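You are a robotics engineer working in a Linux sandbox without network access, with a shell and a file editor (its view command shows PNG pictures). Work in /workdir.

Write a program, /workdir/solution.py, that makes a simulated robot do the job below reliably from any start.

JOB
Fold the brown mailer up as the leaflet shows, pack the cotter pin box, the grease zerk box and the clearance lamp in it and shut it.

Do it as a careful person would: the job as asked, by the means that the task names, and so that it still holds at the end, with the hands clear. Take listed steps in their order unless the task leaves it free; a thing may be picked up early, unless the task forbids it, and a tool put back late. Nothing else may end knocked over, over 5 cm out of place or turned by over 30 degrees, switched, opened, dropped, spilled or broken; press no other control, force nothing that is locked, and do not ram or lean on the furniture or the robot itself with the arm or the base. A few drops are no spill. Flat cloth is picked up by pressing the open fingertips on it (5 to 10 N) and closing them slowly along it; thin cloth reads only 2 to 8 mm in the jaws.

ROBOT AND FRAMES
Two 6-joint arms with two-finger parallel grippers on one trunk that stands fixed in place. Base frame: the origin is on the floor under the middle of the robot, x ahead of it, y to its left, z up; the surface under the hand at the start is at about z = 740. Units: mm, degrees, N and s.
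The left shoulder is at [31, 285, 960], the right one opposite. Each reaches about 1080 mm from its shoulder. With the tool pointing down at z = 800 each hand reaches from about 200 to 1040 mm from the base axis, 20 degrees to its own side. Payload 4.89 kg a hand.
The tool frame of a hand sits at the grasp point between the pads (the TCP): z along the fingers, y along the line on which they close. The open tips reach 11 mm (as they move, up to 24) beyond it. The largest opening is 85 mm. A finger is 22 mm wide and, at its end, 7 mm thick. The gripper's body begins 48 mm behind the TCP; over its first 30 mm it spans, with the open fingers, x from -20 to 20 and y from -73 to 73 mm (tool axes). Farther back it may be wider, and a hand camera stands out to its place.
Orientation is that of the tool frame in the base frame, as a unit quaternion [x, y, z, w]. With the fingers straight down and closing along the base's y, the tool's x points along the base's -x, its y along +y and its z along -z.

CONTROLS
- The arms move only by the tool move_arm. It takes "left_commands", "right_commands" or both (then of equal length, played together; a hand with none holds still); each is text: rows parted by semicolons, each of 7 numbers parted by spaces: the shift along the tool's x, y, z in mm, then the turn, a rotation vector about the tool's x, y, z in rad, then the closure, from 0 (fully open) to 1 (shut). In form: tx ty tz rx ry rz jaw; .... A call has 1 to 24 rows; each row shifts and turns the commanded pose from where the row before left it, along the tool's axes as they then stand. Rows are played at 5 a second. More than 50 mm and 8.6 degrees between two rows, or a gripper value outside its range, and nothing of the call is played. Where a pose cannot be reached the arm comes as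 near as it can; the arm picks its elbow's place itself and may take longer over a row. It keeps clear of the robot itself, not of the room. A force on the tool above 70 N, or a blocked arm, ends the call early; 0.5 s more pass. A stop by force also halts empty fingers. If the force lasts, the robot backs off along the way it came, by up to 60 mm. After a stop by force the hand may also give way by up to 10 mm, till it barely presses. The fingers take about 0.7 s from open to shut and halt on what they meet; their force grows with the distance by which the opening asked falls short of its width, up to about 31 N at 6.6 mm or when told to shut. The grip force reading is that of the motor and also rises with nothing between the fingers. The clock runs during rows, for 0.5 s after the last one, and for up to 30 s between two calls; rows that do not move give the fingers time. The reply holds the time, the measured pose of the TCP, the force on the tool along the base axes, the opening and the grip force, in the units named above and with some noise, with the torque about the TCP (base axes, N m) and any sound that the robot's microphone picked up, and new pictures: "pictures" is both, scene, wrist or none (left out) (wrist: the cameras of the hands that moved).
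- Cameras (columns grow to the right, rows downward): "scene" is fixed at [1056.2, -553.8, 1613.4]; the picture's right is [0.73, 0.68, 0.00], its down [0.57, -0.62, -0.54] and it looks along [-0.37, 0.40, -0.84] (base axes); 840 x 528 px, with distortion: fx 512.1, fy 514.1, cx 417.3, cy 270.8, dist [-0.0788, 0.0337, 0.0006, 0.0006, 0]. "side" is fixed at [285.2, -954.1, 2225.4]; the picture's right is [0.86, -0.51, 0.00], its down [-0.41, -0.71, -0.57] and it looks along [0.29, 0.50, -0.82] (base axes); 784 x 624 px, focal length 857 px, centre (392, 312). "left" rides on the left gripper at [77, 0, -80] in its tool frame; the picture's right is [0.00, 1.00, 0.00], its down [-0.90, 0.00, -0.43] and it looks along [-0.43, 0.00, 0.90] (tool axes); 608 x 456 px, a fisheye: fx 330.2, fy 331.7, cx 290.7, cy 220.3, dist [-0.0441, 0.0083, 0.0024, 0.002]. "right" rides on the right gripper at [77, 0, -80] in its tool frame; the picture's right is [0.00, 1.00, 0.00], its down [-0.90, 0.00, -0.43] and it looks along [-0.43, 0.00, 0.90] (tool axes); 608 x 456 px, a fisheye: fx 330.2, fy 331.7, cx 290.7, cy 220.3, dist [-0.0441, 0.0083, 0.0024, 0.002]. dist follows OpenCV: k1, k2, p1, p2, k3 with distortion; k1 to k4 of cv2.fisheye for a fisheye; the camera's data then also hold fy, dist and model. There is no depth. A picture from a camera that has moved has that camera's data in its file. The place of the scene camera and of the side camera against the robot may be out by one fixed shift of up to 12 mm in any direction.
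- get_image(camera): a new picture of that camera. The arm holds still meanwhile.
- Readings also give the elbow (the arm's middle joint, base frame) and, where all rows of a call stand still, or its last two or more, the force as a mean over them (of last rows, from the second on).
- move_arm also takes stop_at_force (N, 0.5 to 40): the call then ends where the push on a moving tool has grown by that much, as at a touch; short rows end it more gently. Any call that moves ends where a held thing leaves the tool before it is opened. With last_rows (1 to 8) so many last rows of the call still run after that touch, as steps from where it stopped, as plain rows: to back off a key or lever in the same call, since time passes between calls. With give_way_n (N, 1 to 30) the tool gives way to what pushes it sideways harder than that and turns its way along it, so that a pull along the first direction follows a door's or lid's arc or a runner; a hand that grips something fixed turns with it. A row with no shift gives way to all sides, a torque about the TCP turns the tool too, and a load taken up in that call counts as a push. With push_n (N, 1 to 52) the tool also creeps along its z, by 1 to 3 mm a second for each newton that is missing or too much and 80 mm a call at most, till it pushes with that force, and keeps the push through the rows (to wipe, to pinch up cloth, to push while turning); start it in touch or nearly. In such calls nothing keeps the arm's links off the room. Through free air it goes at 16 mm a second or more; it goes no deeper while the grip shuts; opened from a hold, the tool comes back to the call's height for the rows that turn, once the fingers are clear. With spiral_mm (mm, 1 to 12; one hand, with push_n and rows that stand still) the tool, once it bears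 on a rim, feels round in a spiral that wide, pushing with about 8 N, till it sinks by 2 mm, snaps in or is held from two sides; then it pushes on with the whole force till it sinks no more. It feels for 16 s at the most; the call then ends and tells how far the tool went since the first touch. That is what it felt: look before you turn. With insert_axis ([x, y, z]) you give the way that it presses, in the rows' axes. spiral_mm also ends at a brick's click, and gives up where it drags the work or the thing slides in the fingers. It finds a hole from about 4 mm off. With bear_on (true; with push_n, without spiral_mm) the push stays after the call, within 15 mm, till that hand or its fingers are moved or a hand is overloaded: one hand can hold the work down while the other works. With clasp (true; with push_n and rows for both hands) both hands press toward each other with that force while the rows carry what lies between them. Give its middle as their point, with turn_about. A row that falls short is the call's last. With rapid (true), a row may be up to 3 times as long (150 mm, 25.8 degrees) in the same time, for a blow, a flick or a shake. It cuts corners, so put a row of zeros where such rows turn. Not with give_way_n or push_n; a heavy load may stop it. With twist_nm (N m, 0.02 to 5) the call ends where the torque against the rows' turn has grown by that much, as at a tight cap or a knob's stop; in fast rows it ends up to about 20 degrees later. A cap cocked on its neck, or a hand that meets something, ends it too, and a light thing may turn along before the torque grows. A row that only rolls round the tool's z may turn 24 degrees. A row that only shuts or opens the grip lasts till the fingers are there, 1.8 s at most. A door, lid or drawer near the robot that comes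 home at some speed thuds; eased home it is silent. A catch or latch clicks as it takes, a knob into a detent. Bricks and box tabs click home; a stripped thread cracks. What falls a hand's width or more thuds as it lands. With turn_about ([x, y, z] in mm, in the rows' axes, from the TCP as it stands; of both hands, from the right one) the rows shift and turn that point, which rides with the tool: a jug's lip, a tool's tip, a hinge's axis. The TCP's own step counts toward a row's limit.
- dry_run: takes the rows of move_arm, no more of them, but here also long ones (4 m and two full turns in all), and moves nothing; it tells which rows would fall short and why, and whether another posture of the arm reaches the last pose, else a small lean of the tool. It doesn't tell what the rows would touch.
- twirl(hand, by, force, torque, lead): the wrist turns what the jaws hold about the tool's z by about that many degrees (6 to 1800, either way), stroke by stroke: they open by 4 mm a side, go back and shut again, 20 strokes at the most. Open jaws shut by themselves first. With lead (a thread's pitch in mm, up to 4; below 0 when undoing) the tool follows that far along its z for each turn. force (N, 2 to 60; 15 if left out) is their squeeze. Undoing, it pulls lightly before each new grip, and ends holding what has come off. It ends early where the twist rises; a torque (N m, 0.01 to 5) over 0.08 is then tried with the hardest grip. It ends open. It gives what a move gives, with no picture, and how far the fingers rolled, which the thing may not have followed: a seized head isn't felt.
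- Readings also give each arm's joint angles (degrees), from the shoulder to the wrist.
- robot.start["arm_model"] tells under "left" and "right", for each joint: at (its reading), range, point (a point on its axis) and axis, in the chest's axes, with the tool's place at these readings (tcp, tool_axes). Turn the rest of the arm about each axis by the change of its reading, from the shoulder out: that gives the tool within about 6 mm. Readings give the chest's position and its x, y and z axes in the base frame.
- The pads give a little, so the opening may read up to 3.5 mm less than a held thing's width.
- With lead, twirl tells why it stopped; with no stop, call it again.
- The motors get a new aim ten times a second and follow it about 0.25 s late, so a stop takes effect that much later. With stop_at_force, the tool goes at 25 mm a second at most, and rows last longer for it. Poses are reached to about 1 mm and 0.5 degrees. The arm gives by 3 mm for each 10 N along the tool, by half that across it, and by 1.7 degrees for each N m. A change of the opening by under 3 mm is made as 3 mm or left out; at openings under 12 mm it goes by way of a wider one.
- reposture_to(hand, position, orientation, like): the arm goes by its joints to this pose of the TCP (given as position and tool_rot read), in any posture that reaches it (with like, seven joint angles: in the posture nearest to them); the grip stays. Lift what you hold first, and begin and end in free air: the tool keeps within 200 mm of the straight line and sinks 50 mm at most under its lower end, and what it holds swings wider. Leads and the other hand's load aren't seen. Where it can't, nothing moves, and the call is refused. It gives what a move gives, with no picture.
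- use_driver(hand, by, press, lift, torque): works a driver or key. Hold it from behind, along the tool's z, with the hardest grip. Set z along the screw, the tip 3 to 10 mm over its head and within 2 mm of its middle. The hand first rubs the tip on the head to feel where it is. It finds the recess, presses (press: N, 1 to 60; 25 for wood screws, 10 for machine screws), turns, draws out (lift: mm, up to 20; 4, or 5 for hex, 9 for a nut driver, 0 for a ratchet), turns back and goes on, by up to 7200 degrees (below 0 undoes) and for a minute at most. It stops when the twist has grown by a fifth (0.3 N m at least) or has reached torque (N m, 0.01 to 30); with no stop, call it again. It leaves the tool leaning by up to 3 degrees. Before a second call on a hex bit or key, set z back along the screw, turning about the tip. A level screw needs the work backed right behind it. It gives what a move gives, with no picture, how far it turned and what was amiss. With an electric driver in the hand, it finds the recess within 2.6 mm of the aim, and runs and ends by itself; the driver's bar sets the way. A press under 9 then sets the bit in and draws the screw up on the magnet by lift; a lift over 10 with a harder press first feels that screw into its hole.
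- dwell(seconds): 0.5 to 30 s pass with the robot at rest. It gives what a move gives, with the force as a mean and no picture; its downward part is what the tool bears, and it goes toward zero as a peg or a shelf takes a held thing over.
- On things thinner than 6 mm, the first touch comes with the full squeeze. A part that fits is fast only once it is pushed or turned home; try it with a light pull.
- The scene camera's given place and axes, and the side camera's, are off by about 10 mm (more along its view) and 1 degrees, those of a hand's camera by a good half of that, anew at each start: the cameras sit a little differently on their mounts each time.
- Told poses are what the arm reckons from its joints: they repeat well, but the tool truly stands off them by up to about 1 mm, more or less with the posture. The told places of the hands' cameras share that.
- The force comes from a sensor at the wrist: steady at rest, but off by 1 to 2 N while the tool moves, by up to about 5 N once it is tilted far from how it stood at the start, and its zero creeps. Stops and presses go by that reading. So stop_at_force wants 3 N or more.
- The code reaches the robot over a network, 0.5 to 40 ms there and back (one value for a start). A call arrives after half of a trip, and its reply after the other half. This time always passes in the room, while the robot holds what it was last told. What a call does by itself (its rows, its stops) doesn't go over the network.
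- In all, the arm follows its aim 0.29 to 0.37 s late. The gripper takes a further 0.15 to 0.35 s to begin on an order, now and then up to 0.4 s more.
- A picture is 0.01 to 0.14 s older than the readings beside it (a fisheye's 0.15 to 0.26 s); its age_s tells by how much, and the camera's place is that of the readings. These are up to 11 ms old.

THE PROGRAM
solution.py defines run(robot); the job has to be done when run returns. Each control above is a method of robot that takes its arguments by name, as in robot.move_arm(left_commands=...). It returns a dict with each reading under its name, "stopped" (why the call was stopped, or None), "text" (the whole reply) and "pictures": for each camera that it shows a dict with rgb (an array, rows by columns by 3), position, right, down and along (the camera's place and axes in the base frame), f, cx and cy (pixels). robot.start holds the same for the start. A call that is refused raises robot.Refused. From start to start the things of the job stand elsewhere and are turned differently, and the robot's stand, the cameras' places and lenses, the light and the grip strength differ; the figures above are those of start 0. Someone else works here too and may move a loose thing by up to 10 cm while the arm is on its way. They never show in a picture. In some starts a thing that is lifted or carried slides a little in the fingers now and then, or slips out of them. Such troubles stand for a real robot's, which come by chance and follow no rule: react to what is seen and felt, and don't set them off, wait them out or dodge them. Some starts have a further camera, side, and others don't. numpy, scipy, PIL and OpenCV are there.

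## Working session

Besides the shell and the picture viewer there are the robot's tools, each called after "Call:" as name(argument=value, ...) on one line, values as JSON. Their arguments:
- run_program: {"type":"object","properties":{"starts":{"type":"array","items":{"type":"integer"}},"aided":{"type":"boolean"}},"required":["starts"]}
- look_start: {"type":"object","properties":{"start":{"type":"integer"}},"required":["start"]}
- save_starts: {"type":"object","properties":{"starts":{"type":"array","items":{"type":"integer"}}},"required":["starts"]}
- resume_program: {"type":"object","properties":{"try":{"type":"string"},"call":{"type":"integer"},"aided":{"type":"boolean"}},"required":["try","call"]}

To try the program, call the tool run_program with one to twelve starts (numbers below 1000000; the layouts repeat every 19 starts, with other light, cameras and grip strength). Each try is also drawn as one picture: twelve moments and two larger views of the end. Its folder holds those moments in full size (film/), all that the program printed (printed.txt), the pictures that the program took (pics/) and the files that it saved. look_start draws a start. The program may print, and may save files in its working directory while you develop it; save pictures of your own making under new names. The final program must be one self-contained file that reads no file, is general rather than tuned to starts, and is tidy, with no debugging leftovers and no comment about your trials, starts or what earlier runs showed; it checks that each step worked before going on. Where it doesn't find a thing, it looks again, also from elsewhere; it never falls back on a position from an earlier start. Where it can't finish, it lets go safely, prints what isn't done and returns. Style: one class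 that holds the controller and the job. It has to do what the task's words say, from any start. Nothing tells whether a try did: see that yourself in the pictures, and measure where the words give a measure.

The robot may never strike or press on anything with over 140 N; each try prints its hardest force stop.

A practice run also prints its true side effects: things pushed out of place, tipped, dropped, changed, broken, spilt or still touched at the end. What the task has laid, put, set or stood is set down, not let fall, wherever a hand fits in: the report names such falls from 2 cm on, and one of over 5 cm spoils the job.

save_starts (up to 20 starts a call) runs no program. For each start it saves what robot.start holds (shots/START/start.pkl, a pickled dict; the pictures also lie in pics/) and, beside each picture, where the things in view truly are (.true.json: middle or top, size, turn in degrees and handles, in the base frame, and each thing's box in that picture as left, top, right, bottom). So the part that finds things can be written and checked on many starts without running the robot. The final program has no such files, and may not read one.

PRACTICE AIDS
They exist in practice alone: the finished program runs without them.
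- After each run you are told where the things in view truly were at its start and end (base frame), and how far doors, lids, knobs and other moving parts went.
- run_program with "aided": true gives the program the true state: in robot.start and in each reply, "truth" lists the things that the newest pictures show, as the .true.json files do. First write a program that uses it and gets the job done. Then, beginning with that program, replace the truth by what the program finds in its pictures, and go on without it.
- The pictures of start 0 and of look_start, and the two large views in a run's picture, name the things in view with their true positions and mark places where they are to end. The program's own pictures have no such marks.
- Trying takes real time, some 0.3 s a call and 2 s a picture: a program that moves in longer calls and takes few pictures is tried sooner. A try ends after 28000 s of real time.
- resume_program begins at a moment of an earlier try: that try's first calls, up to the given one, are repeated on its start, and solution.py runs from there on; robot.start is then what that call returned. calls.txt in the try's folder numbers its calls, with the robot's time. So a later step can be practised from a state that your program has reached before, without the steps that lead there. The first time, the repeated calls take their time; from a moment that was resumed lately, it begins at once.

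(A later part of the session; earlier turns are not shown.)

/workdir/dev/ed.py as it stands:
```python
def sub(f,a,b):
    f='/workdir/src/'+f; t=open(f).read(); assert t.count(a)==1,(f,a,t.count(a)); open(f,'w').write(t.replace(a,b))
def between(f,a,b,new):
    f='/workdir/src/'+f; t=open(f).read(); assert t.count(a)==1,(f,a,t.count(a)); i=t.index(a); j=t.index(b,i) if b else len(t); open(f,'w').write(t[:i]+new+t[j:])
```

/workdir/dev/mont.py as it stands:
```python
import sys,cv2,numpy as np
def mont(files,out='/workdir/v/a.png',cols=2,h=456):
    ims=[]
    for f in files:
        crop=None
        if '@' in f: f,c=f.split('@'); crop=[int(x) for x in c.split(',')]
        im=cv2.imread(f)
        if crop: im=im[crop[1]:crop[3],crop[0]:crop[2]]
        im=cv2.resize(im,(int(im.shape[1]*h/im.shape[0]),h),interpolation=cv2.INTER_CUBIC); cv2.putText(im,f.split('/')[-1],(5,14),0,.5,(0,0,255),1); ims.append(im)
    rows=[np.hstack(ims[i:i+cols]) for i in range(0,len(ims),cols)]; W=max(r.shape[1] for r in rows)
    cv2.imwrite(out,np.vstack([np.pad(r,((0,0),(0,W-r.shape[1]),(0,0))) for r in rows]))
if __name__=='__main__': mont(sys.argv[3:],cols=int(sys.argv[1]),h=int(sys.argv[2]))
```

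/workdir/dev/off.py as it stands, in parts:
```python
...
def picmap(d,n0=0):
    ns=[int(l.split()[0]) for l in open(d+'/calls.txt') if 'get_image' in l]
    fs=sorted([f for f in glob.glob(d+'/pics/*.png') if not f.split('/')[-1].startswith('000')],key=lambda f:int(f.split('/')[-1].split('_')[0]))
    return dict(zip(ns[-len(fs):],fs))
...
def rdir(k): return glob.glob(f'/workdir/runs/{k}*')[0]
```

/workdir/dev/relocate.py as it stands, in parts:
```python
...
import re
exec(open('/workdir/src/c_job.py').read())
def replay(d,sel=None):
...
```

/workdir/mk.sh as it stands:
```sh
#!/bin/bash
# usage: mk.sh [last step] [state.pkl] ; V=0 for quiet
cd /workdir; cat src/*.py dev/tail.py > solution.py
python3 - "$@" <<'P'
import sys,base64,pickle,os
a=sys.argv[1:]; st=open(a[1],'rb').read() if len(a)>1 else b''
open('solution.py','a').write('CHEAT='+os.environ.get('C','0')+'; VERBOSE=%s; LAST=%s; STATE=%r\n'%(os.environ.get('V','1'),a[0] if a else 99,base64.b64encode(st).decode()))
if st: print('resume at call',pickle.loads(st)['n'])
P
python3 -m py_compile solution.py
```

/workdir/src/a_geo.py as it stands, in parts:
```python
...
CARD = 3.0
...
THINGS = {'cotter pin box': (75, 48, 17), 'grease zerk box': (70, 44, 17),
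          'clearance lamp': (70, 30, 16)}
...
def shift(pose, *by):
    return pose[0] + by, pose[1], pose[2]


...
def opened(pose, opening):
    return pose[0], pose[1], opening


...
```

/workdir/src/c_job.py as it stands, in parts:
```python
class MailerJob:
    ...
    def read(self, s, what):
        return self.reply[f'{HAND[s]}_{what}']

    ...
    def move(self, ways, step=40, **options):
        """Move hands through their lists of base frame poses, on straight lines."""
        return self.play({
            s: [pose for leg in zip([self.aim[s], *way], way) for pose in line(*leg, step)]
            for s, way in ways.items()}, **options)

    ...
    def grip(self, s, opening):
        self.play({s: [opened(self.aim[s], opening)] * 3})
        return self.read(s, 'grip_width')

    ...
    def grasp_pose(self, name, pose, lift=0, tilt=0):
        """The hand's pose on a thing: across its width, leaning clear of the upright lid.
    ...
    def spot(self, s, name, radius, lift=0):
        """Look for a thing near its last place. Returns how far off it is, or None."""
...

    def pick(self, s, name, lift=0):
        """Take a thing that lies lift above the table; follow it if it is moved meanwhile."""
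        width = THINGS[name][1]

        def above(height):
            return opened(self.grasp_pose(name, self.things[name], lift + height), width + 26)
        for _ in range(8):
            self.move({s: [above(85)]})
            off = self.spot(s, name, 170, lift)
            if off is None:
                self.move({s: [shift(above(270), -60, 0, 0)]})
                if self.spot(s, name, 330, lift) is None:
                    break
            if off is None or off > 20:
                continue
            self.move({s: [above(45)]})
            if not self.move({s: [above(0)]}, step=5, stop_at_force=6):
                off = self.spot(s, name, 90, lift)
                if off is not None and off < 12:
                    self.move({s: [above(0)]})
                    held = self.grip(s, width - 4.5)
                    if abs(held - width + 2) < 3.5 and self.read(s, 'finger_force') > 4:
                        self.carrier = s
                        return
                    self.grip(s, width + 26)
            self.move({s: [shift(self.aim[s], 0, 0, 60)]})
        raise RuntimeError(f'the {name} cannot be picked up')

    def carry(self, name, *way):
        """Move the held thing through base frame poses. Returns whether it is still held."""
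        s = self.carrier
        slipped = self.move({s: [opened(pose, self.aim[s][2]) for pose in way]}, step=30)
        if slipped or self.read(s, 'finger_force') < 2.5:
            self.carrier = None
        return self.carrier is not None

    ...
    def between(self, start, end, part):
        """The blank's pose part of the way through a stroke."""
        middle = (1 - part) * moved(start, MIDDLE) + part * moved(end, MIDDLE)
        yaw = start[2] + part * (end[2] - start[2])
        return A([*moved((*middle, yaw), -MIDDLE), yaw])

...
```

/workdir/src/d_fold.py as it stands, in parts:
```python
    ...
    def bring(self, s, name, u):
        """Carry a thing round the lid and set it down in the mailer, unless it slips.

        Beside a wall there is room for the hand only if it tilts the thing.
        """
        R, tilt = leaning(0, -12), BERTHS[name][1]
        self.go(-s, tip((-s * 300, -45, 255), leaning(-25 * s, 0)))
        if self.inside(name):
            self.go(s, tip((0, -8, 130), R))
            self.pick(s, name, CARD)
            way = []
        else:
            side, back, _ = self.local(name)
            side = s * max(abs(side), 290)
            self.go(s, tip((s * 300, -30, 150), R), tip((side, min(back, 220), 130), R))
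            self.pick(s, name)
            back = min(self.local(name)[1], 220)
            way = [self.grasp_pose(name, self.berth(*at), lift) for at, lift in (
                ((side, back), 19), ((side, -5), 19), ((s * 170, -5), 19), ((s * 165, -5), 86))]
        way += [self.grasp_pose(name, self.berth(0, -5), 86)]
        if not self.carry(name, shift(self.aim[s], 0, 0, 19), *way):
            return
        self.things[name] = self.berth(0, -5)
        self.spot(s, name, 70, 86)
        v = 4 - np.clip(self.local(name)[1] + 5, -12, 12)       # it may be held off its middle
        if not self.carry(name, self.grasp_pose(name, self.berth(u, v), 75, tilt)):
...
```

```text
truly, at the start (base frame, mm): brown mailer middle [742.0, -81.0, 741.0], turned -152.0 degrees; cotter pin box middle [663.0, 263.0, 748.0], turned -18.0 degrees; brown mailer inside top [744.0, -85.0, 743.0], turned -152.0 degrees; grease zerk box middle [752.0, 173.0, 748.0], turned -8.0 degrees; clearance lamp middle [635.0, -448.0, 748.0], turned -149.0 degrees; brown mailer right lid wing middle [728.0, -297.0, 741.0], turned to 0.0 degrees (shut 90.0, open 0.0); brown mailer right back ear middle [679.0, -218.0, 741.0], turned to 0.0 degrees (shut 90.0, open 0.0); brown mailer lid middle [829.0, -244.0, 741.0], turned to -0.0 degrees (shut 90.0, open 0.0); brown mailer right front ear middle [593.0, -57.0, 741.0], turned to -0.0 degrees (shut 90.0, open 0.0); brown mailer front wall middle [699.0, 1.0, 741.0], turned to 0.0 degrees (shut 90.0, open 0.0); brown mailer right wall top middle [588.0, -163.0, 741.0], turned to 0.0 degrees (shut 90.0, open 0.0); brown mailer tuck flap middle [870.0, -321.0, 741.0], turned to -0.0 degrees (shut 90.0, open 0.0); brown mailer right inner wall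 middle [553.0, -182.0, 741.0], turned to 0.0 degrees (shut 90.0, open 0.0); brown mailer right outer wall middle [623.0, -145.0, 741.0], turned to -0.0 degrees (shut 90.0, open 0.0); brown mailer back wall middle [786.0, -163.0, 741.0], turned to -0.0 degrees (shut 90.0, open 0.0); brown mailer left front ear middle [805.0, 56.0, 741.0], turned to -0.0 degrees (shut 90.0, open 0.0)
truly, at the end (base frame, mm): brown mailer middle [569.0, -63.0, 741.0], turned -90.0 degrees; cotter pin box middle [575.0, -13.0, 751.0], turned 0.0 degrees; brown mailer inside top [573.0, -63.0, 743.0], turned -90.0 degrees; grease zerk box middle [575.0, -110.0, 751.0], turned -1.0 degrees; clearance lamp middle [574.0, -66.0, 751.0], turned -180.0 degrees; brown mailer left wall top middle [569.0, 32.0, 814.0], turned to 93.1 degrees (shut 90.0, open 0.0); brown mailer right wall top middle [570.0, -158.0, 814.0], turned to 91.3 degrees (shut 90.0, open 0.0); brown mailer left front ear middle [537.0, 32.0, 777.0], turned to 89.5 degrees (shut 90.0, open 0.0); brown mailer left outer wall middle [569.0, 36.0, 778.0], turned to 89.6 degrees (shut 90.0, open 0.0); brown mailer right front ear middle [538.0, -158.0, 777.0], turned to 89.5 degrees (shut 90.0, open 0.0); brown mailer right outer wall middle [570.0, -161.0, 778.0], turned to 89.6 degrees (shut 90.0, open 0.0); brown mailer left inner wall middle [569.0, 29.0, 778.0], turned to 86.3 degrees (shut 90.0, open 0.0); brown mailer left lid wing middle [571.0, 23.0, 785.0], turned to 92.1 degrees (shut 90.0, open 0.0); brown mailer right inner wall middle [570.0, -154.0, 778.0], turned to 88.1 degrees (shut 90.0, open 0.0); brown mailer right lid wing middle [572.0, -149.0, 785.0], turned to 90.4 degrees (shut 90.0, open 0.0);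 brown mailer left back ear middle [599.0, 33.0, 776.0], turned to 89.5 degrees (shut 90.0, open 0.0)
truly, parts that move: brown mailer right lid wing turns from 90 (shut) to 0 (open) degrees: 0 at the start, -0.1 to 158.6 on the way, 90.4 at the end; brown mailer right back ear turns from 90 (shut) to 0 (open) degrees: 0 at the start, -39.8 to 154.7 on the way, 89.5 at the end; brown mailer lid turns from 90 (shut) to 0 (open) degrees: -0 at the start, -7.3 to 91.4 on the way, 91.4 at the end; brown mailer right front ear turns from 90 (shut) to 0 (open) degrees: -0 at the start, -19.2 to 154.7 on the way, 89.5 at the end; brown mailer front wall turns from 90 (shut) to 0 (open) degrees: 0 at the start, -5 to 144.9 on the way, 89.4 at the end; brown mailer right wall top turns from 90 (shut) to 0 (open) degrees: 0 at the start, 0 to 98.8 on the way, 91.3 at the end; brown mailer tuck flap turns from 90 (shut) to 0 (open) degrees: -0 at the start, -0.5 to 114.1 on the way, 88.2 at the end; brown mailer right inner wall turns from 90 (shut) to 0 (open) degrees: 0 at the start, 0 to 110.1 on the way, 88.1 at the end
The mailer is folded, packed and shut.

start 5009: the program ran to its end; ended at 720 s after 396 calls; force stops 0; side effects: none; picture: runs/068_start5009/film.png
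truly, at the start (base frame, mm): brown mailer middle [646.0, -113.0, 741.0], turned -104.0 degrees; cotter pin box middle [819.0, 194.0, 748.0], turned 29.0 degrees; brown mailer inside top [650.0, -114.0, 743.0], turned -104.0 degrees; grease zerk box middle [777.0, 350.0, 748.0], turned -176.0 degrees; clearance lamp middle [792.0, -350.0, 748.0], turned -95.0 degrees; brown mailer right inner wall middle [596.0, -321.0, 741.0], turned to 0.0 degrees (shut 90.0, open 0.0); brown mailer left inner wall middle [697.0, 95.0, 741.0], turned to 0.0 degrees (shut 90.0, open 0.0); brown mailer right wall top middle [605.0, -283.0, 741.0], turned to 0.0 degrees (shut 90.0, open 0.0); brown mailer right back ear middle [707.0, -251.0, 741.0], turned to 0.0 degrees (shut 90.0, open 0.0); brown mailer right outer wall middle [614.0, -244.0, 741.0], turned to -0.0 degrees (shut 90.0, open 0.0); brown mailer left wall top middle [687.0, 57.0, 741.0], turned to 0.0 degrees (shut 90.0, open 0.0); brown mailer right lid wing middle [798.0, -267.0, 741.0], turned to 0.0 degrees (shut 90.0, open 0.0); brown mailer left outer wall middle [678.0, 18.0, 741.0], turned to -0.0 degrees (shut 90.0, open 0.0); brown mailer left front ear middle [585.0, 25.0, 741.0], turned to -0.0 degrees (shut 90.0, open 0.0); brown mailer right front ear middle [529.0, -208.0, 741.0], turned to -0.0 degrees (shut 90.0, open 0.0); brown mailer back wall middle [737.0, -135.0, 741.0], turned to -0.0 degrees (shut 90.0, open 0.0)
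truly, at the end (base frame, mm): brown mailer middle [577.0, -54.0, 741.0], turned -88.0 degrees; cotter pin box middle [587.0, -3.0, 751.0], turned 2.0 degrees; brown mailer inside top [581.0, -54.0, 743.0], turned -88.0 degrees; grease zerk box middle [585.0, -102.0, 751.0], turned -179.0 degrees; clearance lamp middle [582.0, -58.0, 751.0], turned -179.0 degrees; brown mailer left wall top middle [574.0, 41.0, 814.0], turned to 92.2 degrees (shut 90.0, open 0.0); brown mailer right wall top middle [580.0, -149.0, 814.0], turned to 93.2 degrees (shut 90.0, open 0.0); brown mailer left front ear middle [543.0, 40.0, 777.0], turned to 89.5 degrees (shut 90.0, open 0.0); brown mailer left outer wall middle [574.0, 45.0, 778.0], turned to 89.6 degrees (shut 90.0, open 0.0); brown mailer right front ear middle [548.0, -150.0, 777.0], turned to 89.5 degrees (shut 90.0, open 0.0); brown mailer right outer wall middle [580.0, -152.0, 778.0], turned to 89.6 degrees (shut 90.0, open 0.0); brown mailer left inner wall middle [574.0, 37.0, 778.0], turned to 87.3 degrees (shut 90.0, open 0.0); brown mailer left lid wing middle [577.0, 32.0, 785.0], turned to 91.8 degrees (shut 90.0, open 0.0); brown mailer right inner wall middle [580.0, -145.0, 778.0], turned to 86.2 degrees (shut 90.0, open 0.0); brown mailer right lid wing middle [581.0, -141.0, 785.0], turned to 90.2 degrees (shut 90.0, open 0.0); brown mailer left back ear middle [605.0, 42.0, 776.0], turned to 89.5 degrees (shut 90.0, open 0.0)
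truly, parts that move: brown mailer right inner wall turns from 90 (shut) to 0 (open) degrees: 0 at the start, 0 to 109.5 on the way, 86.2 at the end; brown mailer left inner wall turns from 90 (shut) to 0 (open) degrees: 0 at the start, 0 to 110.2 on the way, 87.3 at the end; brown mailer right wall top turns from 90 (shut) to 0 (open) degrees: 0 at the start, 0 to 99 on the way, 93.2 at the end; brown mailer right back ear turns from 90 (shut) to 0 (open) degrees: 0 at the start, -39.7 to 158.7 on the way, 89.5 at the end; brown mailer right outer wall turns from 90 (shut) to 0 (open) degrees: -0 at the start, -0 to 90.4 on the way, 89.6 at the end; brown mailer left wall top turns from 90 (shut) to 0 (open) degrees: 0 at the start, -0.6 to 99.2 on the way, 92.2 at the end; brown mailer right lid wing turns from 90 (shut) to 0 (open) degrees: 0 at the start, 0 to 157.8 on the way, 90.2 at the end; brown mailer left outer wall turns from 90 (shut) to 0 (open) degrees: -0 at the start, -0 to 90.3 on the way, 89.6 at the end
The mailer is folded, packed and shut.

start 5010: the program ran to its end; ended at 736 s after 409 calls; force stops 0; side effects: none; picture: runs/068_start5010/film.png
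truly, at the start (base frame, mm): brown mailer middle [697.0, 57.0, 741.0], turned -131.0 degrees; cotter pin box middle [673.0, 342.0, 748.0], turned -175.0 degrees; brown mailer inside top [700.0, 55.0, 743.0], turned -131.0 degrees; grease zerk box middle [921.0, 350.0, 748.0], turned -132.0 degrees; clearance lamp middle [639.0, -263.0, 748.0], turned 98.0 degrees; brown mailer right back ear middle [688.0, -93.0, 741.0], turned to 0.0 degrees (shut 90.0, open 0.0); brown mailer right wall top middle [583.0, -75.0, 741.0], turned to 0.0 degrees (shut 90.0, open 0.0); brown mailer right outer wall middle [609.0, -45.0, 741.0], turned to -0.0 degrees (shut 90.0, open 0.0); brown mailer right inner wall middle [557.0, -105.0, 741.0], turned to 0.0 degrees (shut 90.0, open 0.0); brown mailer right lid wing middle [762.0, -149.0, 741.0], turned to 0.0 degrees (shut 90.0, open 0.0); brown mailer right front ear middle [549.0, 26.0, 741.0], turned to -0.0 degrees (shut 90.0, open 0.0); brown mailer left front ear middle [706.0, 208.0, 741.0], turned to -0.0 degrees (shut 90.0, open 0.0); brown mailer back wall middle [768.0, -3.0, 741.0], turned to -0.0 degrees (shut 90.0, open 0.0); brown mailer lid middle [837.0, -63.0, 741.0], turned to -0.0 degrees (shut 90.0, open 0.0); brown mailer left wall top middle [811.0, 190.0, 741.0], turned to 0.0 degrees (shut 90.0, open 0.0); brown mailer left inner wall middle [837.0, 220.0, 741.0], turned to 0.0 degrees (shut 90.0, open 0.0)
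truly, at the end (base frame, mm): brown mailer middle [571.0, 53.0, 741.0], turned -87.0 degrees; cotter pin box middle [575.0, 100.0, 751.0], turned -179.0 degrees; brown mailer inside top [575.0, 54.0, 743.0], turned -87.0 degrees; grease zerk box middle [579.0, 6.0, 751.0], turned -179.0 degrees; clearance lamp middle [572.0, 52.0, 751.0], turned -178.0 degrees; brown mailer right wall top middle [576.0, -42.0, 814.0], turned to 93.2 degrees (shut 90.0, open 0.0); brown mailer left wall top middle [567.0, 149.0, 814.0], turned to 91.6 degrees (shut 90.0, open 0.0); brown mailer right front ear middle [544.0, -43.0, 777.0], turned to 89.5 degrees (shut 90.0, open 0.0); brown mailer left front ear middle [535.0, 147.0, 777.0], turned to 89.5 degrees (shut 90.0, open 0.0); brown mailer right outer wall middle [576.0, -45.0, 778.0], turned to 89.6 degrees (shut 90.0, open 0.0); brown mailer left outer wall middle [567.0, 152.0, 778.0], turned to 89.6 degrees (shut 90.0, open 0.0); brown mailer right inner wall middle [576.0, -38.0, 778.0], turned to 86.2 degrees (shut 90.0, open 0.0); brown mailer left inner wall middle [567.0, 145.0, 778.0], turned to 87.8 degrees (shut 90.0, open 0.0); brown mailer left lid wing middle [569.0, 140.0, 785.0], turned to 90.5 degrees (shut 90.0, open 0.0); brown mailer right lid wing middle [577.0, -32.0, 785.0], turned to 93.4 degrees (shut 90.0, open 0.0); brown mailer right back ear middle [606.0, -40.0, 776.0], turned to 89.5 degrees (shut 90.0, open 0.0)
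truly, parts that move: brown mailer right back ear turns from 90 (shut) to 0 (open) degrees: 0 at the start, -39 to 157.6 on the way, 89.5 at the end; brown mailer right wall top turns from 90 (shut) to 0 (open) degrees: 0 at the start, 0 to 98.8 on the way, 93.2 at the end; brown mailer right outer wall turns from 90 (shut) to 0 (open) degrees: -0 at the start, -0.1 to 90.4 on the way, 89.6 at the end; brown mailer right inner wall turns from 90 (shut) to 0 (open) degrees: 0 at the start, 0 to 105.1 on the way, 86.2 at the end; brown mailer right lid wing turns from 90 (shut) to 0 (open) degrees: 0 at the start, -0.3 to 161.6 on the way, 93.4 at the end; brown mailer right front ear turns from 90 (shut) to 0 (open) degrees: -0 at the start, -17.9 to 155.1 on the way, 89.5 at the end; brown mailer left front ear turns from 90 (shut) to 0 (open) degrees: -0 at the start, -17.9 to 155.4 on the way, 89.5 at the end; brown mailer back wall turns from 90 (shut) to 0 (open) degrees: -0 at the start, -2 to 151 on the way, 91 at the end
The mailer is folded, packed and shut.

start 5011: the program ran to its end; ended at 770 s after 416 calls; force stops 0; side effects: none; picture: runs/068_start5011/film.png
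truly, at the start (base frame, mm): brown mailer middle [703.0, -171.0, 741.0], turned -50.0 degrees; cotter pin box middle [599.0, 398.0, 748.0], turned 168.0 degrees; brown mailer inside top [706.0, -168.0, 743.0], turned -50.0 degrees; grease zerk box middle [648.0, 206.0, 748.0], turned -92.0 degrees; clearance lamp middle [669.0, -431.0, 748.0], turned 23.0 degrees; brown mailer right front ear middle [710.0, -322.0, 741.0], turned to -0.0 degrees (shut 90.0, open 0.0); brown mailer front wall middle [632.0, -230.0, 741.0], turned to 0.0 degrees (shut 90.0, open 0.0); brown mailer left inner wall middle [566.0, -7.0, 741.0], turned to 0.0 degrees (shut 90.0, open 0.0); brown mailer right outer wall middle [790.0, -275.0, 741.0], turned to -0.0 degrees (shut 90.0, open 0.0); brown mailer right wall top middle [815.0, -305.0, 741.0], turned to 0.0 degrees (shut 90.0, open 0.0); brown mailer left lid wing middle [772.0, 34.0, 741.0], turned to 0.0 degrees (shut 90.0, open 0.0); brown mailer right inner wall middle [841.0, -335.0, 741.0], turned to 0.0 degrees (shut 90.0, open 0.0); brown mailer left wall top middle [591.0, -37.0, 741.0], turned to 0.0 degrees (shut 90.0, open 0.0); brown mailer left back ear middle [697.0, -20.0, 741.0], turned to 0.0 degrees (shut 90.0, open 0.0); brown mailer left outer wall middle [617.0, -67.0, 741.0], turned to -0.0 degrees (shut 90.0, open 0.0); brown mailer right back ear middle [851.0, -205.0, 741.0], turned to 0.0 degrees (shut 90.0, open 0.0)
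truly, at the end (base frame, mm): brown mailer middle [570.0, -60.0, 741.0], turned -86.0 degrees; cotter pin box middle [573.0, -14.0, 751.0], turned -177.0 degrees; brown mailer inside top [574.0, -59.0, 743.0], turned -86.0 degrees; grease zerk box middle [582.0, -107.0, 751.0], turned -177.0 degrees; clearance lamp middle [574.0, -63.0, 751.0], turned 4.0 degrees; brown mailer left wall top middle [563.0, 35.0, 814.0], turned to 92.1 degrees (shut 90.0, open 0.0); brown mailer right wall top middle [577.0, -155.0, 814.0], turned to 93.1 degrees (shut 90.0, open 0.0); brown mailer left front ear middle [531.0, 33.0, 777.0], turned to 89.5 degrees (shut 90.0, open 0.0); brown mailer left outer wall middle [563.0, 39.0, 778.0], turned to 89.6 degrees (shut 90.0, open 0.0); brown mailer right front ear middle [546.0, -157.0, 777.0], turned to 89.5 degrees (shut 90.0, open 0.0); brown mailer right outer wall middle [577.0, -158.0, 778.0], turned to 89.6 degrees (shut 90.0, open 0.0); brown mailer left inner wall middle [563.0, 32.0, 778.0], turned to 87.4 degrees (shut 90.0, open 0.0); brown mailer left lid wing middle [565.0, 27.0, 785.0], turned to 90.0 degrees (shut 90.0, open 0.0); brown mailer right inner wall middle [577.0, -151.0, 778.0], turned to 86.3 degrees (shut 90.0, open 0.0); brown mailer right lid wing middle [578.0, -145.0, 785.0], turned to 91.9 degrees (shut 90.0, open 0.0); brown mailer left back ear middle [593.0, 38.0, 776.0], turned to 89.5 degrees (shut 90.0, open 0.0)
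truly, parts that move: brown mailer right front ear turns from 90 (shut) to 0 (open) degrees: -0 at the start, -18.6 to 153.3 on the way, 89.5 at the end; brown mailer front wall turns from 90 (shut) to 0 (open) degrees: 0 at the start, -4.7 to 144.7 on the way, 89.4 at the end; brown mailer left inner wall turns from 90 (shut) to 0 (open) degrees: 0 at the start, 0 to 109.4 on the way, 87.4 at the end; brown mailer right outer wall turns from 90 (shut) to 0 (open) degrees: -0 at the start, -0.1 to 90.4 on the way, 89.6 at the end; brown mailer right wall top turns from 90 (shut) to 0 (open) degrees: 0 at the start, 0 to 99.2 on the way, 93.1 at the end; brown mailer left lid wing turns from 90 (shut) to 0 (open) degrees: 0 at the start, 0 to 157.1 on the way, 90 at the end; brown mailer right inner wall turns from 90 (shut) to 0 (open) degrees: 0 at the start, 0 to 109.8 on the way, 86.3 at the end; brown mailer left wall top turns from 90 (shut) to 0 (open) degrees: 0 at the start, -0.6 to 98.8 on the way, 92.1 at the end
The mailer is folded, packed and shut.
```

```bash
cd /workdir; awk '{printf "%s:%s:%s  ", $1,$2,substr($4,1,4)}' runs/068_start5003/calls.txt; echo; ls runs/068_start5003/pics | grep png | tr '\n' ' '; cd dev; python3 - <<'E'
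from off import *
from mont import mont
d=rdir('068_start5003'); m=picmap(d); ks=sorted(m); print(ks)
mont([m[k] for k in ks[:8]],cols=4,h=300)
E
```

```text
1:2.3:move  2:3.3:dwel  3:3.3:get_  4:3.4:get_  5:6.0:move  6:8.6:move  7:9.6:dwel  8:9.6:get_  9:10.7:move  10:13.1:move  11:14.1:dwel  12:14.1:get_  13:15.0:move  14:17.6:move  15:19.5:move  16:20.5:move  17:21.3:move  18:22.3:dwel  19:22.3:get_  20:23.2:move  21:25.6:move  22:26.6:dwel  23:26.6:get_  24:27.5:move  25:29.9:move  26:31.5:move  27:32.5:move  28:33.4:move  29:34.4:dwel  30:34.4:get_  31:35.5:move  32:37.9:move  33:38.9:dwel  34:38.9:get_  35:39.8:move  36:42.2:move  37:44.0:move  38:45.0:move  39:45.8:move  40:46.9:dwel  41:46.9:get_  42:48.0:move  43:50.5:move  44:51.5:dwel  45:51.5:get_  46:52.3:move  47:55.0:move  48:56.6:move  49:57.6:move  50:58.4:move  51:59.4:dwel  52:59.4:get_  53:60.5:move  54:62.9:move  55:64.0:dwel  56:64.0:get_  57:64.8:move  58:67.3:move  59:69.1:move  60:70.1:move  61:70.9:move  62:71.9:dwel  63:71.9:get_  64:73.0:move  65:75.4:move  66:76.4:dwel  67:76.4:get_  68:77.3:move  69:79.7:move  70:81.6:move  71:82.6:move  72:83.4:move  73:84.4:dwel  74:84.4:get_  75:85.5:move  76:87.9:move  77:88.9:dwel  78:88.9:get_  79:89.8:move  80:92.2:move  81:94.0:move  82:95.1:move  83:95.9:move  84:96.9:dwel  85:96.9:get_  86:98.0:move  87:100.4:move  88:101.4:dwel  89:101.4:get_  90:102.3:move  91:104.7:move  92:106.3:move  93:107.4:move  94:108.4:dwel  95:110.4:move  96:111.4:dwel  97:113.0:move  98:115.6:move  
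000_left.png 000_right.png 000_scene.png 000_side.png 003_right.png 004_left.png 009_left.png 014_left.png 022_left.png 027_left.png 035_left.png 040_left.png 048_left.png 053_left.png 061_left.png 066_left.png 074_left.png 079_left.png 087_left.png 092_left.png 100_left.png 105_left.png [3, 4, 8, 12, 19, 23, 30, 34, 41, 45, 52, 56, 63, 67, 74, 78, 85, 89]
```

View /workdir/v/a.png

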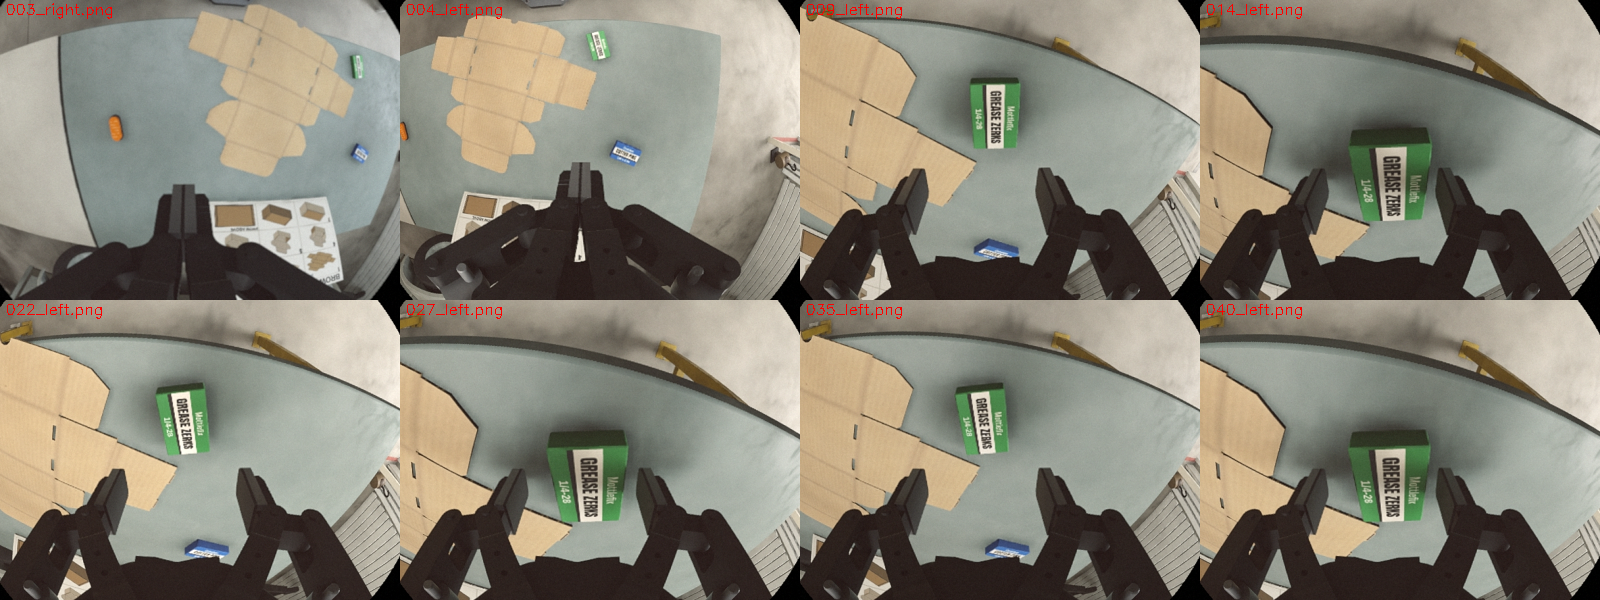

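```bash
cd /workdir; cat > solution.py <<'E'
def run(robot):
    r=robot.start; print({k:r[k] for k in r if k.startswith('left_') and 'joint' not in k}, r['stopped'])
    for o in (39.5,39.5,36,36):
        r=robot.move_arm(left_commands='; '.join(['0 0 0 0 0 0 %.4f'%(1-o/85)]*3)); print(o,r['left_grip_width'],r['left_finger_force'],r['left_ft_force'])
E
grep -h "pick/grip" runs/0[56]*/log.txt | awk '{print $(NF-1),$NF}' | tr '\n' ';'
```

```text
w47.6 f18.6;w43.5 f18.2;w29.9 f21.8;w30.4 f17.8;w47.5 f12.6;w43.6 f11.9;w29.9 f18.0;w48.4 f18.5;w43.9 f17.8;w30.1 f18.1;w43.6 f12.5;w47.6 f11.4;w43.6 f11.0;w30.0 f19.1;w47.6 f7.7;w43.6 f7.8;w30.0 f18.8;w48.8 f19.0;w44.5 f18.3;w30.1 f18.8;w44.0 f13.0;w47.6 f12.8;w43.6 f12.6;w30.0 f19.7;w44.5 f16.9;w47.5 f15.1;w43.6 f13.4;w30.1 f19.0;w30.1 f18.2;w48.0 f12.2;w43.7 f9.4;w30.1 f17.5;w47.6 f12.3;w47.6 f12.6;w43.8 f10.1;w30.1 f17.5;
```

Call:
resume_program(try="068_start5003", call=14, aided=true)

```text
start 5003: the program ran to its end; ended at 23 s after 4 calls; force stops 0; side effects: order fittings is still touched; picture: runs/069_start5003/film.png
truly, at the start (base frame, mm): brown mailer middle [601.0, 14.0, 741.0], turned -109.0 degrees; cotter pin box middle [846.0, 347.0, 748.0], turned 67.0 degrees; brown mailer inside top [605.0, 12.0, 743.0], turned -109.0 degrees; grease zerk box middle [563.0, 270.0, 748.0], turned 14.0 degrees; clearance lamp middle [763.0, -427.0, 748.0], turned 5.0 degrees; brown mailer right wall top middle [545.0, -152.0, 741.0], turned to 0.0 degrees (shut 90.0, open 0.0); brown mailer right outer wall middle [558.0, -114.0, 741.0], turned to -0.0 degrees (shut 90.0, open 0.0); brown mailer right back ear middle [649.0, -129.0, 741.0], turned to 0.0 degrees (shut 90.0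, open 0.0); brown mailer right inner wall middle [533.0, -189.0, 741.0], turned to 0.0 degrees (shut 90.0, open 0.0); brown mailer left front ear middle [552.0, 157.0, 741.0], turned to -0.0 degrees (shut 90.0, open 0.0); brown mailer left inner wall middle [669.0, 217.0, 741.0], turned to 0.0 degrees (shut 90.0, open 0.0); brown mailer left wall top middle [657.0, 179.0, 741.0], turned to 0.0 degrees (shut 90.0, open 0.0); brown mailer right front ear middle [476.0, -71.0, 741.0], turned to -0.0 degrees (shut 90.0, open 0.0); brown mailer left outer wall middle [644.0, 142.0, 741.0], turned to -0.0 degrees (shut 90.0, open 0.0); brown mailer right lid wing middle [739.0, -153.0, 741.0], turned to 0.0 degrees (shut 90.0, open 0.0); brown mailer back wall middle [689.0, -16.0, 741.0], turned to -0.0 degrees (shut 90.0, open 0.0)
truly, at the end (base frame, mm): brown mailer middle [601.0, 14.0, 741.0], turned -109.0 degrees; cotter pin box middle [846.0, 347.0, 748.0], turned 67.0 degrees; brown mailer inside top [605.0, 12.0, 743.0], turned -109.0 degrees; grease zerk box middle [564.0, 266.0, 749.0], turned 15.0 degrees; clearance lamp middle [763.0, -427.0, 748.0], turned 5.0 degrees; brown mailer left front ear middle [552.0, 157.0, 741.0], turned to -0.0 degrees (shut 90.0, open 0.0); brown mailer left inner wall middle [669.0, 217.0, 741.0], turned to 0.0 degrees (shut 90.0, open 0.0); brown mailer left wall top middle [657.0, 179.0, 741.0], turned to 0.0 degrees (shut 90.0, open 0.0); brown mailer left outer wall middle [644.0, 142.0, 741.0], turned to -0.0 degrees (shut 90.0, open 0.0); brown mailer front wall middle [513.0, 43.0, 741.0], turned to -0.0 degrees (shut 90.0, open 0.0); brown mailer left back ear middle [726.0, 98.0, 741.0], turned to 0.0 degrees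 (shut 90.0, open 0.0); brown mailer back wall middle [689.0, -16.0, 741.0], turned to -0.0 degrees (shut 90.0, open 0.0); brown mailer left lid wing middle [812.0, 63.0, 741.0], turned to 0.0 degrees (shut 90.0, open 0.0); brown mailer right front ear middle [476.0, -71.0, 741.0], turned to -0.0 degrees (shut 90.0, open 0.0); brown mailer right outer wall middle [558.0, -114.0, 741.0], turned to -0.0 degrees (shut 90.0, open 0.0); brown mailer lid middle [776.0, -45.0, 741.0], turned to -0.0 degrees (shut 90.0, open 0.0)
truly, parts that move: brown mailer right wall top turns from 90 (shut) to 0 (open) degrees: 0 at the start, 0 to 0 on the way, 0 at the end; brown mailer right outer wall turns from 90 (shut) to 0 (open) degrees: -0 at the start, -0 to -0 on the way, -0 at the end; brown mailer right back ear turns from 90 (shut) to 0 (open) degrees: 0 at the start, 0 to 0 on the way, 0 at the end; brown mailer right inner wall turns from 90 (shut) to 0 (open) degrees: 0 at the start, 0 to 0 on the way, 0 at the end; brown mailer left front ear turns from 90 (shut) to 0 (open) degrees: -0 at the start, -0 to -0 on the way, -0 at the end; brown mailer left inner wall turns from 90 (shut) to 0 (open) degrees: 0 at the start, 0 to 0 on the way, 0 at the end; brown mailer left wall top turns from 90 (shut) to 0 (open) degrees: 0 at the start, 0 to 0 on the way, 0 at the end; brown mailer right front ear turns from 90 (shut) to 0 (open) degrees: -0 at the start, -0 to -0 on the way, -0 at the end
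{'left_position': [551.2, 262.8, 768.9], 'left_tool_rot': [-0.074, 0.991, 0.006, 0.107], 'left_ft_force': [0.7, 0.9, 0.4], 'left_mean force': [0.52, 0.79, 0.46], 'left_torque': [-0.13, 0.11, -0.01], 'left_grip_width': 45.9, 'left_finger_force': 26.2, 'left_elbow': [248.0, 400.0, 1341.3]} None
39.5 45.9 26.3 [0.6, 0.9, 0.8]
39.5 45.6 26.2 [0.7, 0.8, 0.5]
36 45.6 26.2 [0.6, 0.8, 0.5]
36 45.6 26.3 [0.5, 0.7, 0.4]
```

```bash
cd /workdir/dev; cat > /tmp/e.py <<'E'
from ed import *
between('c_job.py',"    def pick(self, s, name, lift=0):","    def carry(self",'''    def pick(self, s, name, lift=0):
        """Take a thing that lies lift above the table; follow it if it is moved meanwhile.

        Returns whether it is held.
        """
        width = THINGS[name][1]

        def above(height):
            return opened(self.grasp_pose(name, self.things[name], lift + height), width + 26)
        for _ in range(5):
            self.move({s: [above(85)]})
            off = self.spot(s, name, 170, lift)
            if off is None:
                self.move({s: [shift(above(270), -60, 0, 0)]})
                if self.spot(s, name, 330, lift) is None:
                    break
            if off is None or off > 20:
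                continue
            self.move({s: [above(45)]})
            if not self.move({s: [above(0)]}, step=5, stop_at_force=6):
                off = self.spot(s, name, 90, lift)
                if off is not None and off < 12:
                    self.move({s: [above(0)]})
                    held = self.grip(s, width - 4.5)
                    if abs(held - width) < 5 and self.read(s, 'finger_force') > 4:
                        self.carrier = s
                        return True
                    self.grip(s, width + 26)
            self.move({s: [shift(self.aim[s], 0, 0, 60)]})
        return False

''')
sub('c_job.py',"""        self.pick(s, name)
        if self.carry(name, shift(self.aim[s], 0, 0, 19), self.grasp_pose(name, pose, 19)):
""","""        if self.pick(s, name) and self.carry(name, shift(self.aim[s], 0, 0, 19),
                                             self.grasp_pose(name, pose, 19)):
""")
sub('d_fold.py',"""            self.pick(s, name, CARD)
            way = []
""","""            if not self.pick(s, name, CARD):
                return
            way = []
""")
sub('d_fold.py',"""            self.pick(s, name)
            back = min""","""            if not self.pick(s, name):
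                return
            back = min""")
E
python3 - < /tmp/e.py; cd ..; awk 'length>100' src/*.py; V=0 ./mk.sh
```

```text
(no output)
```

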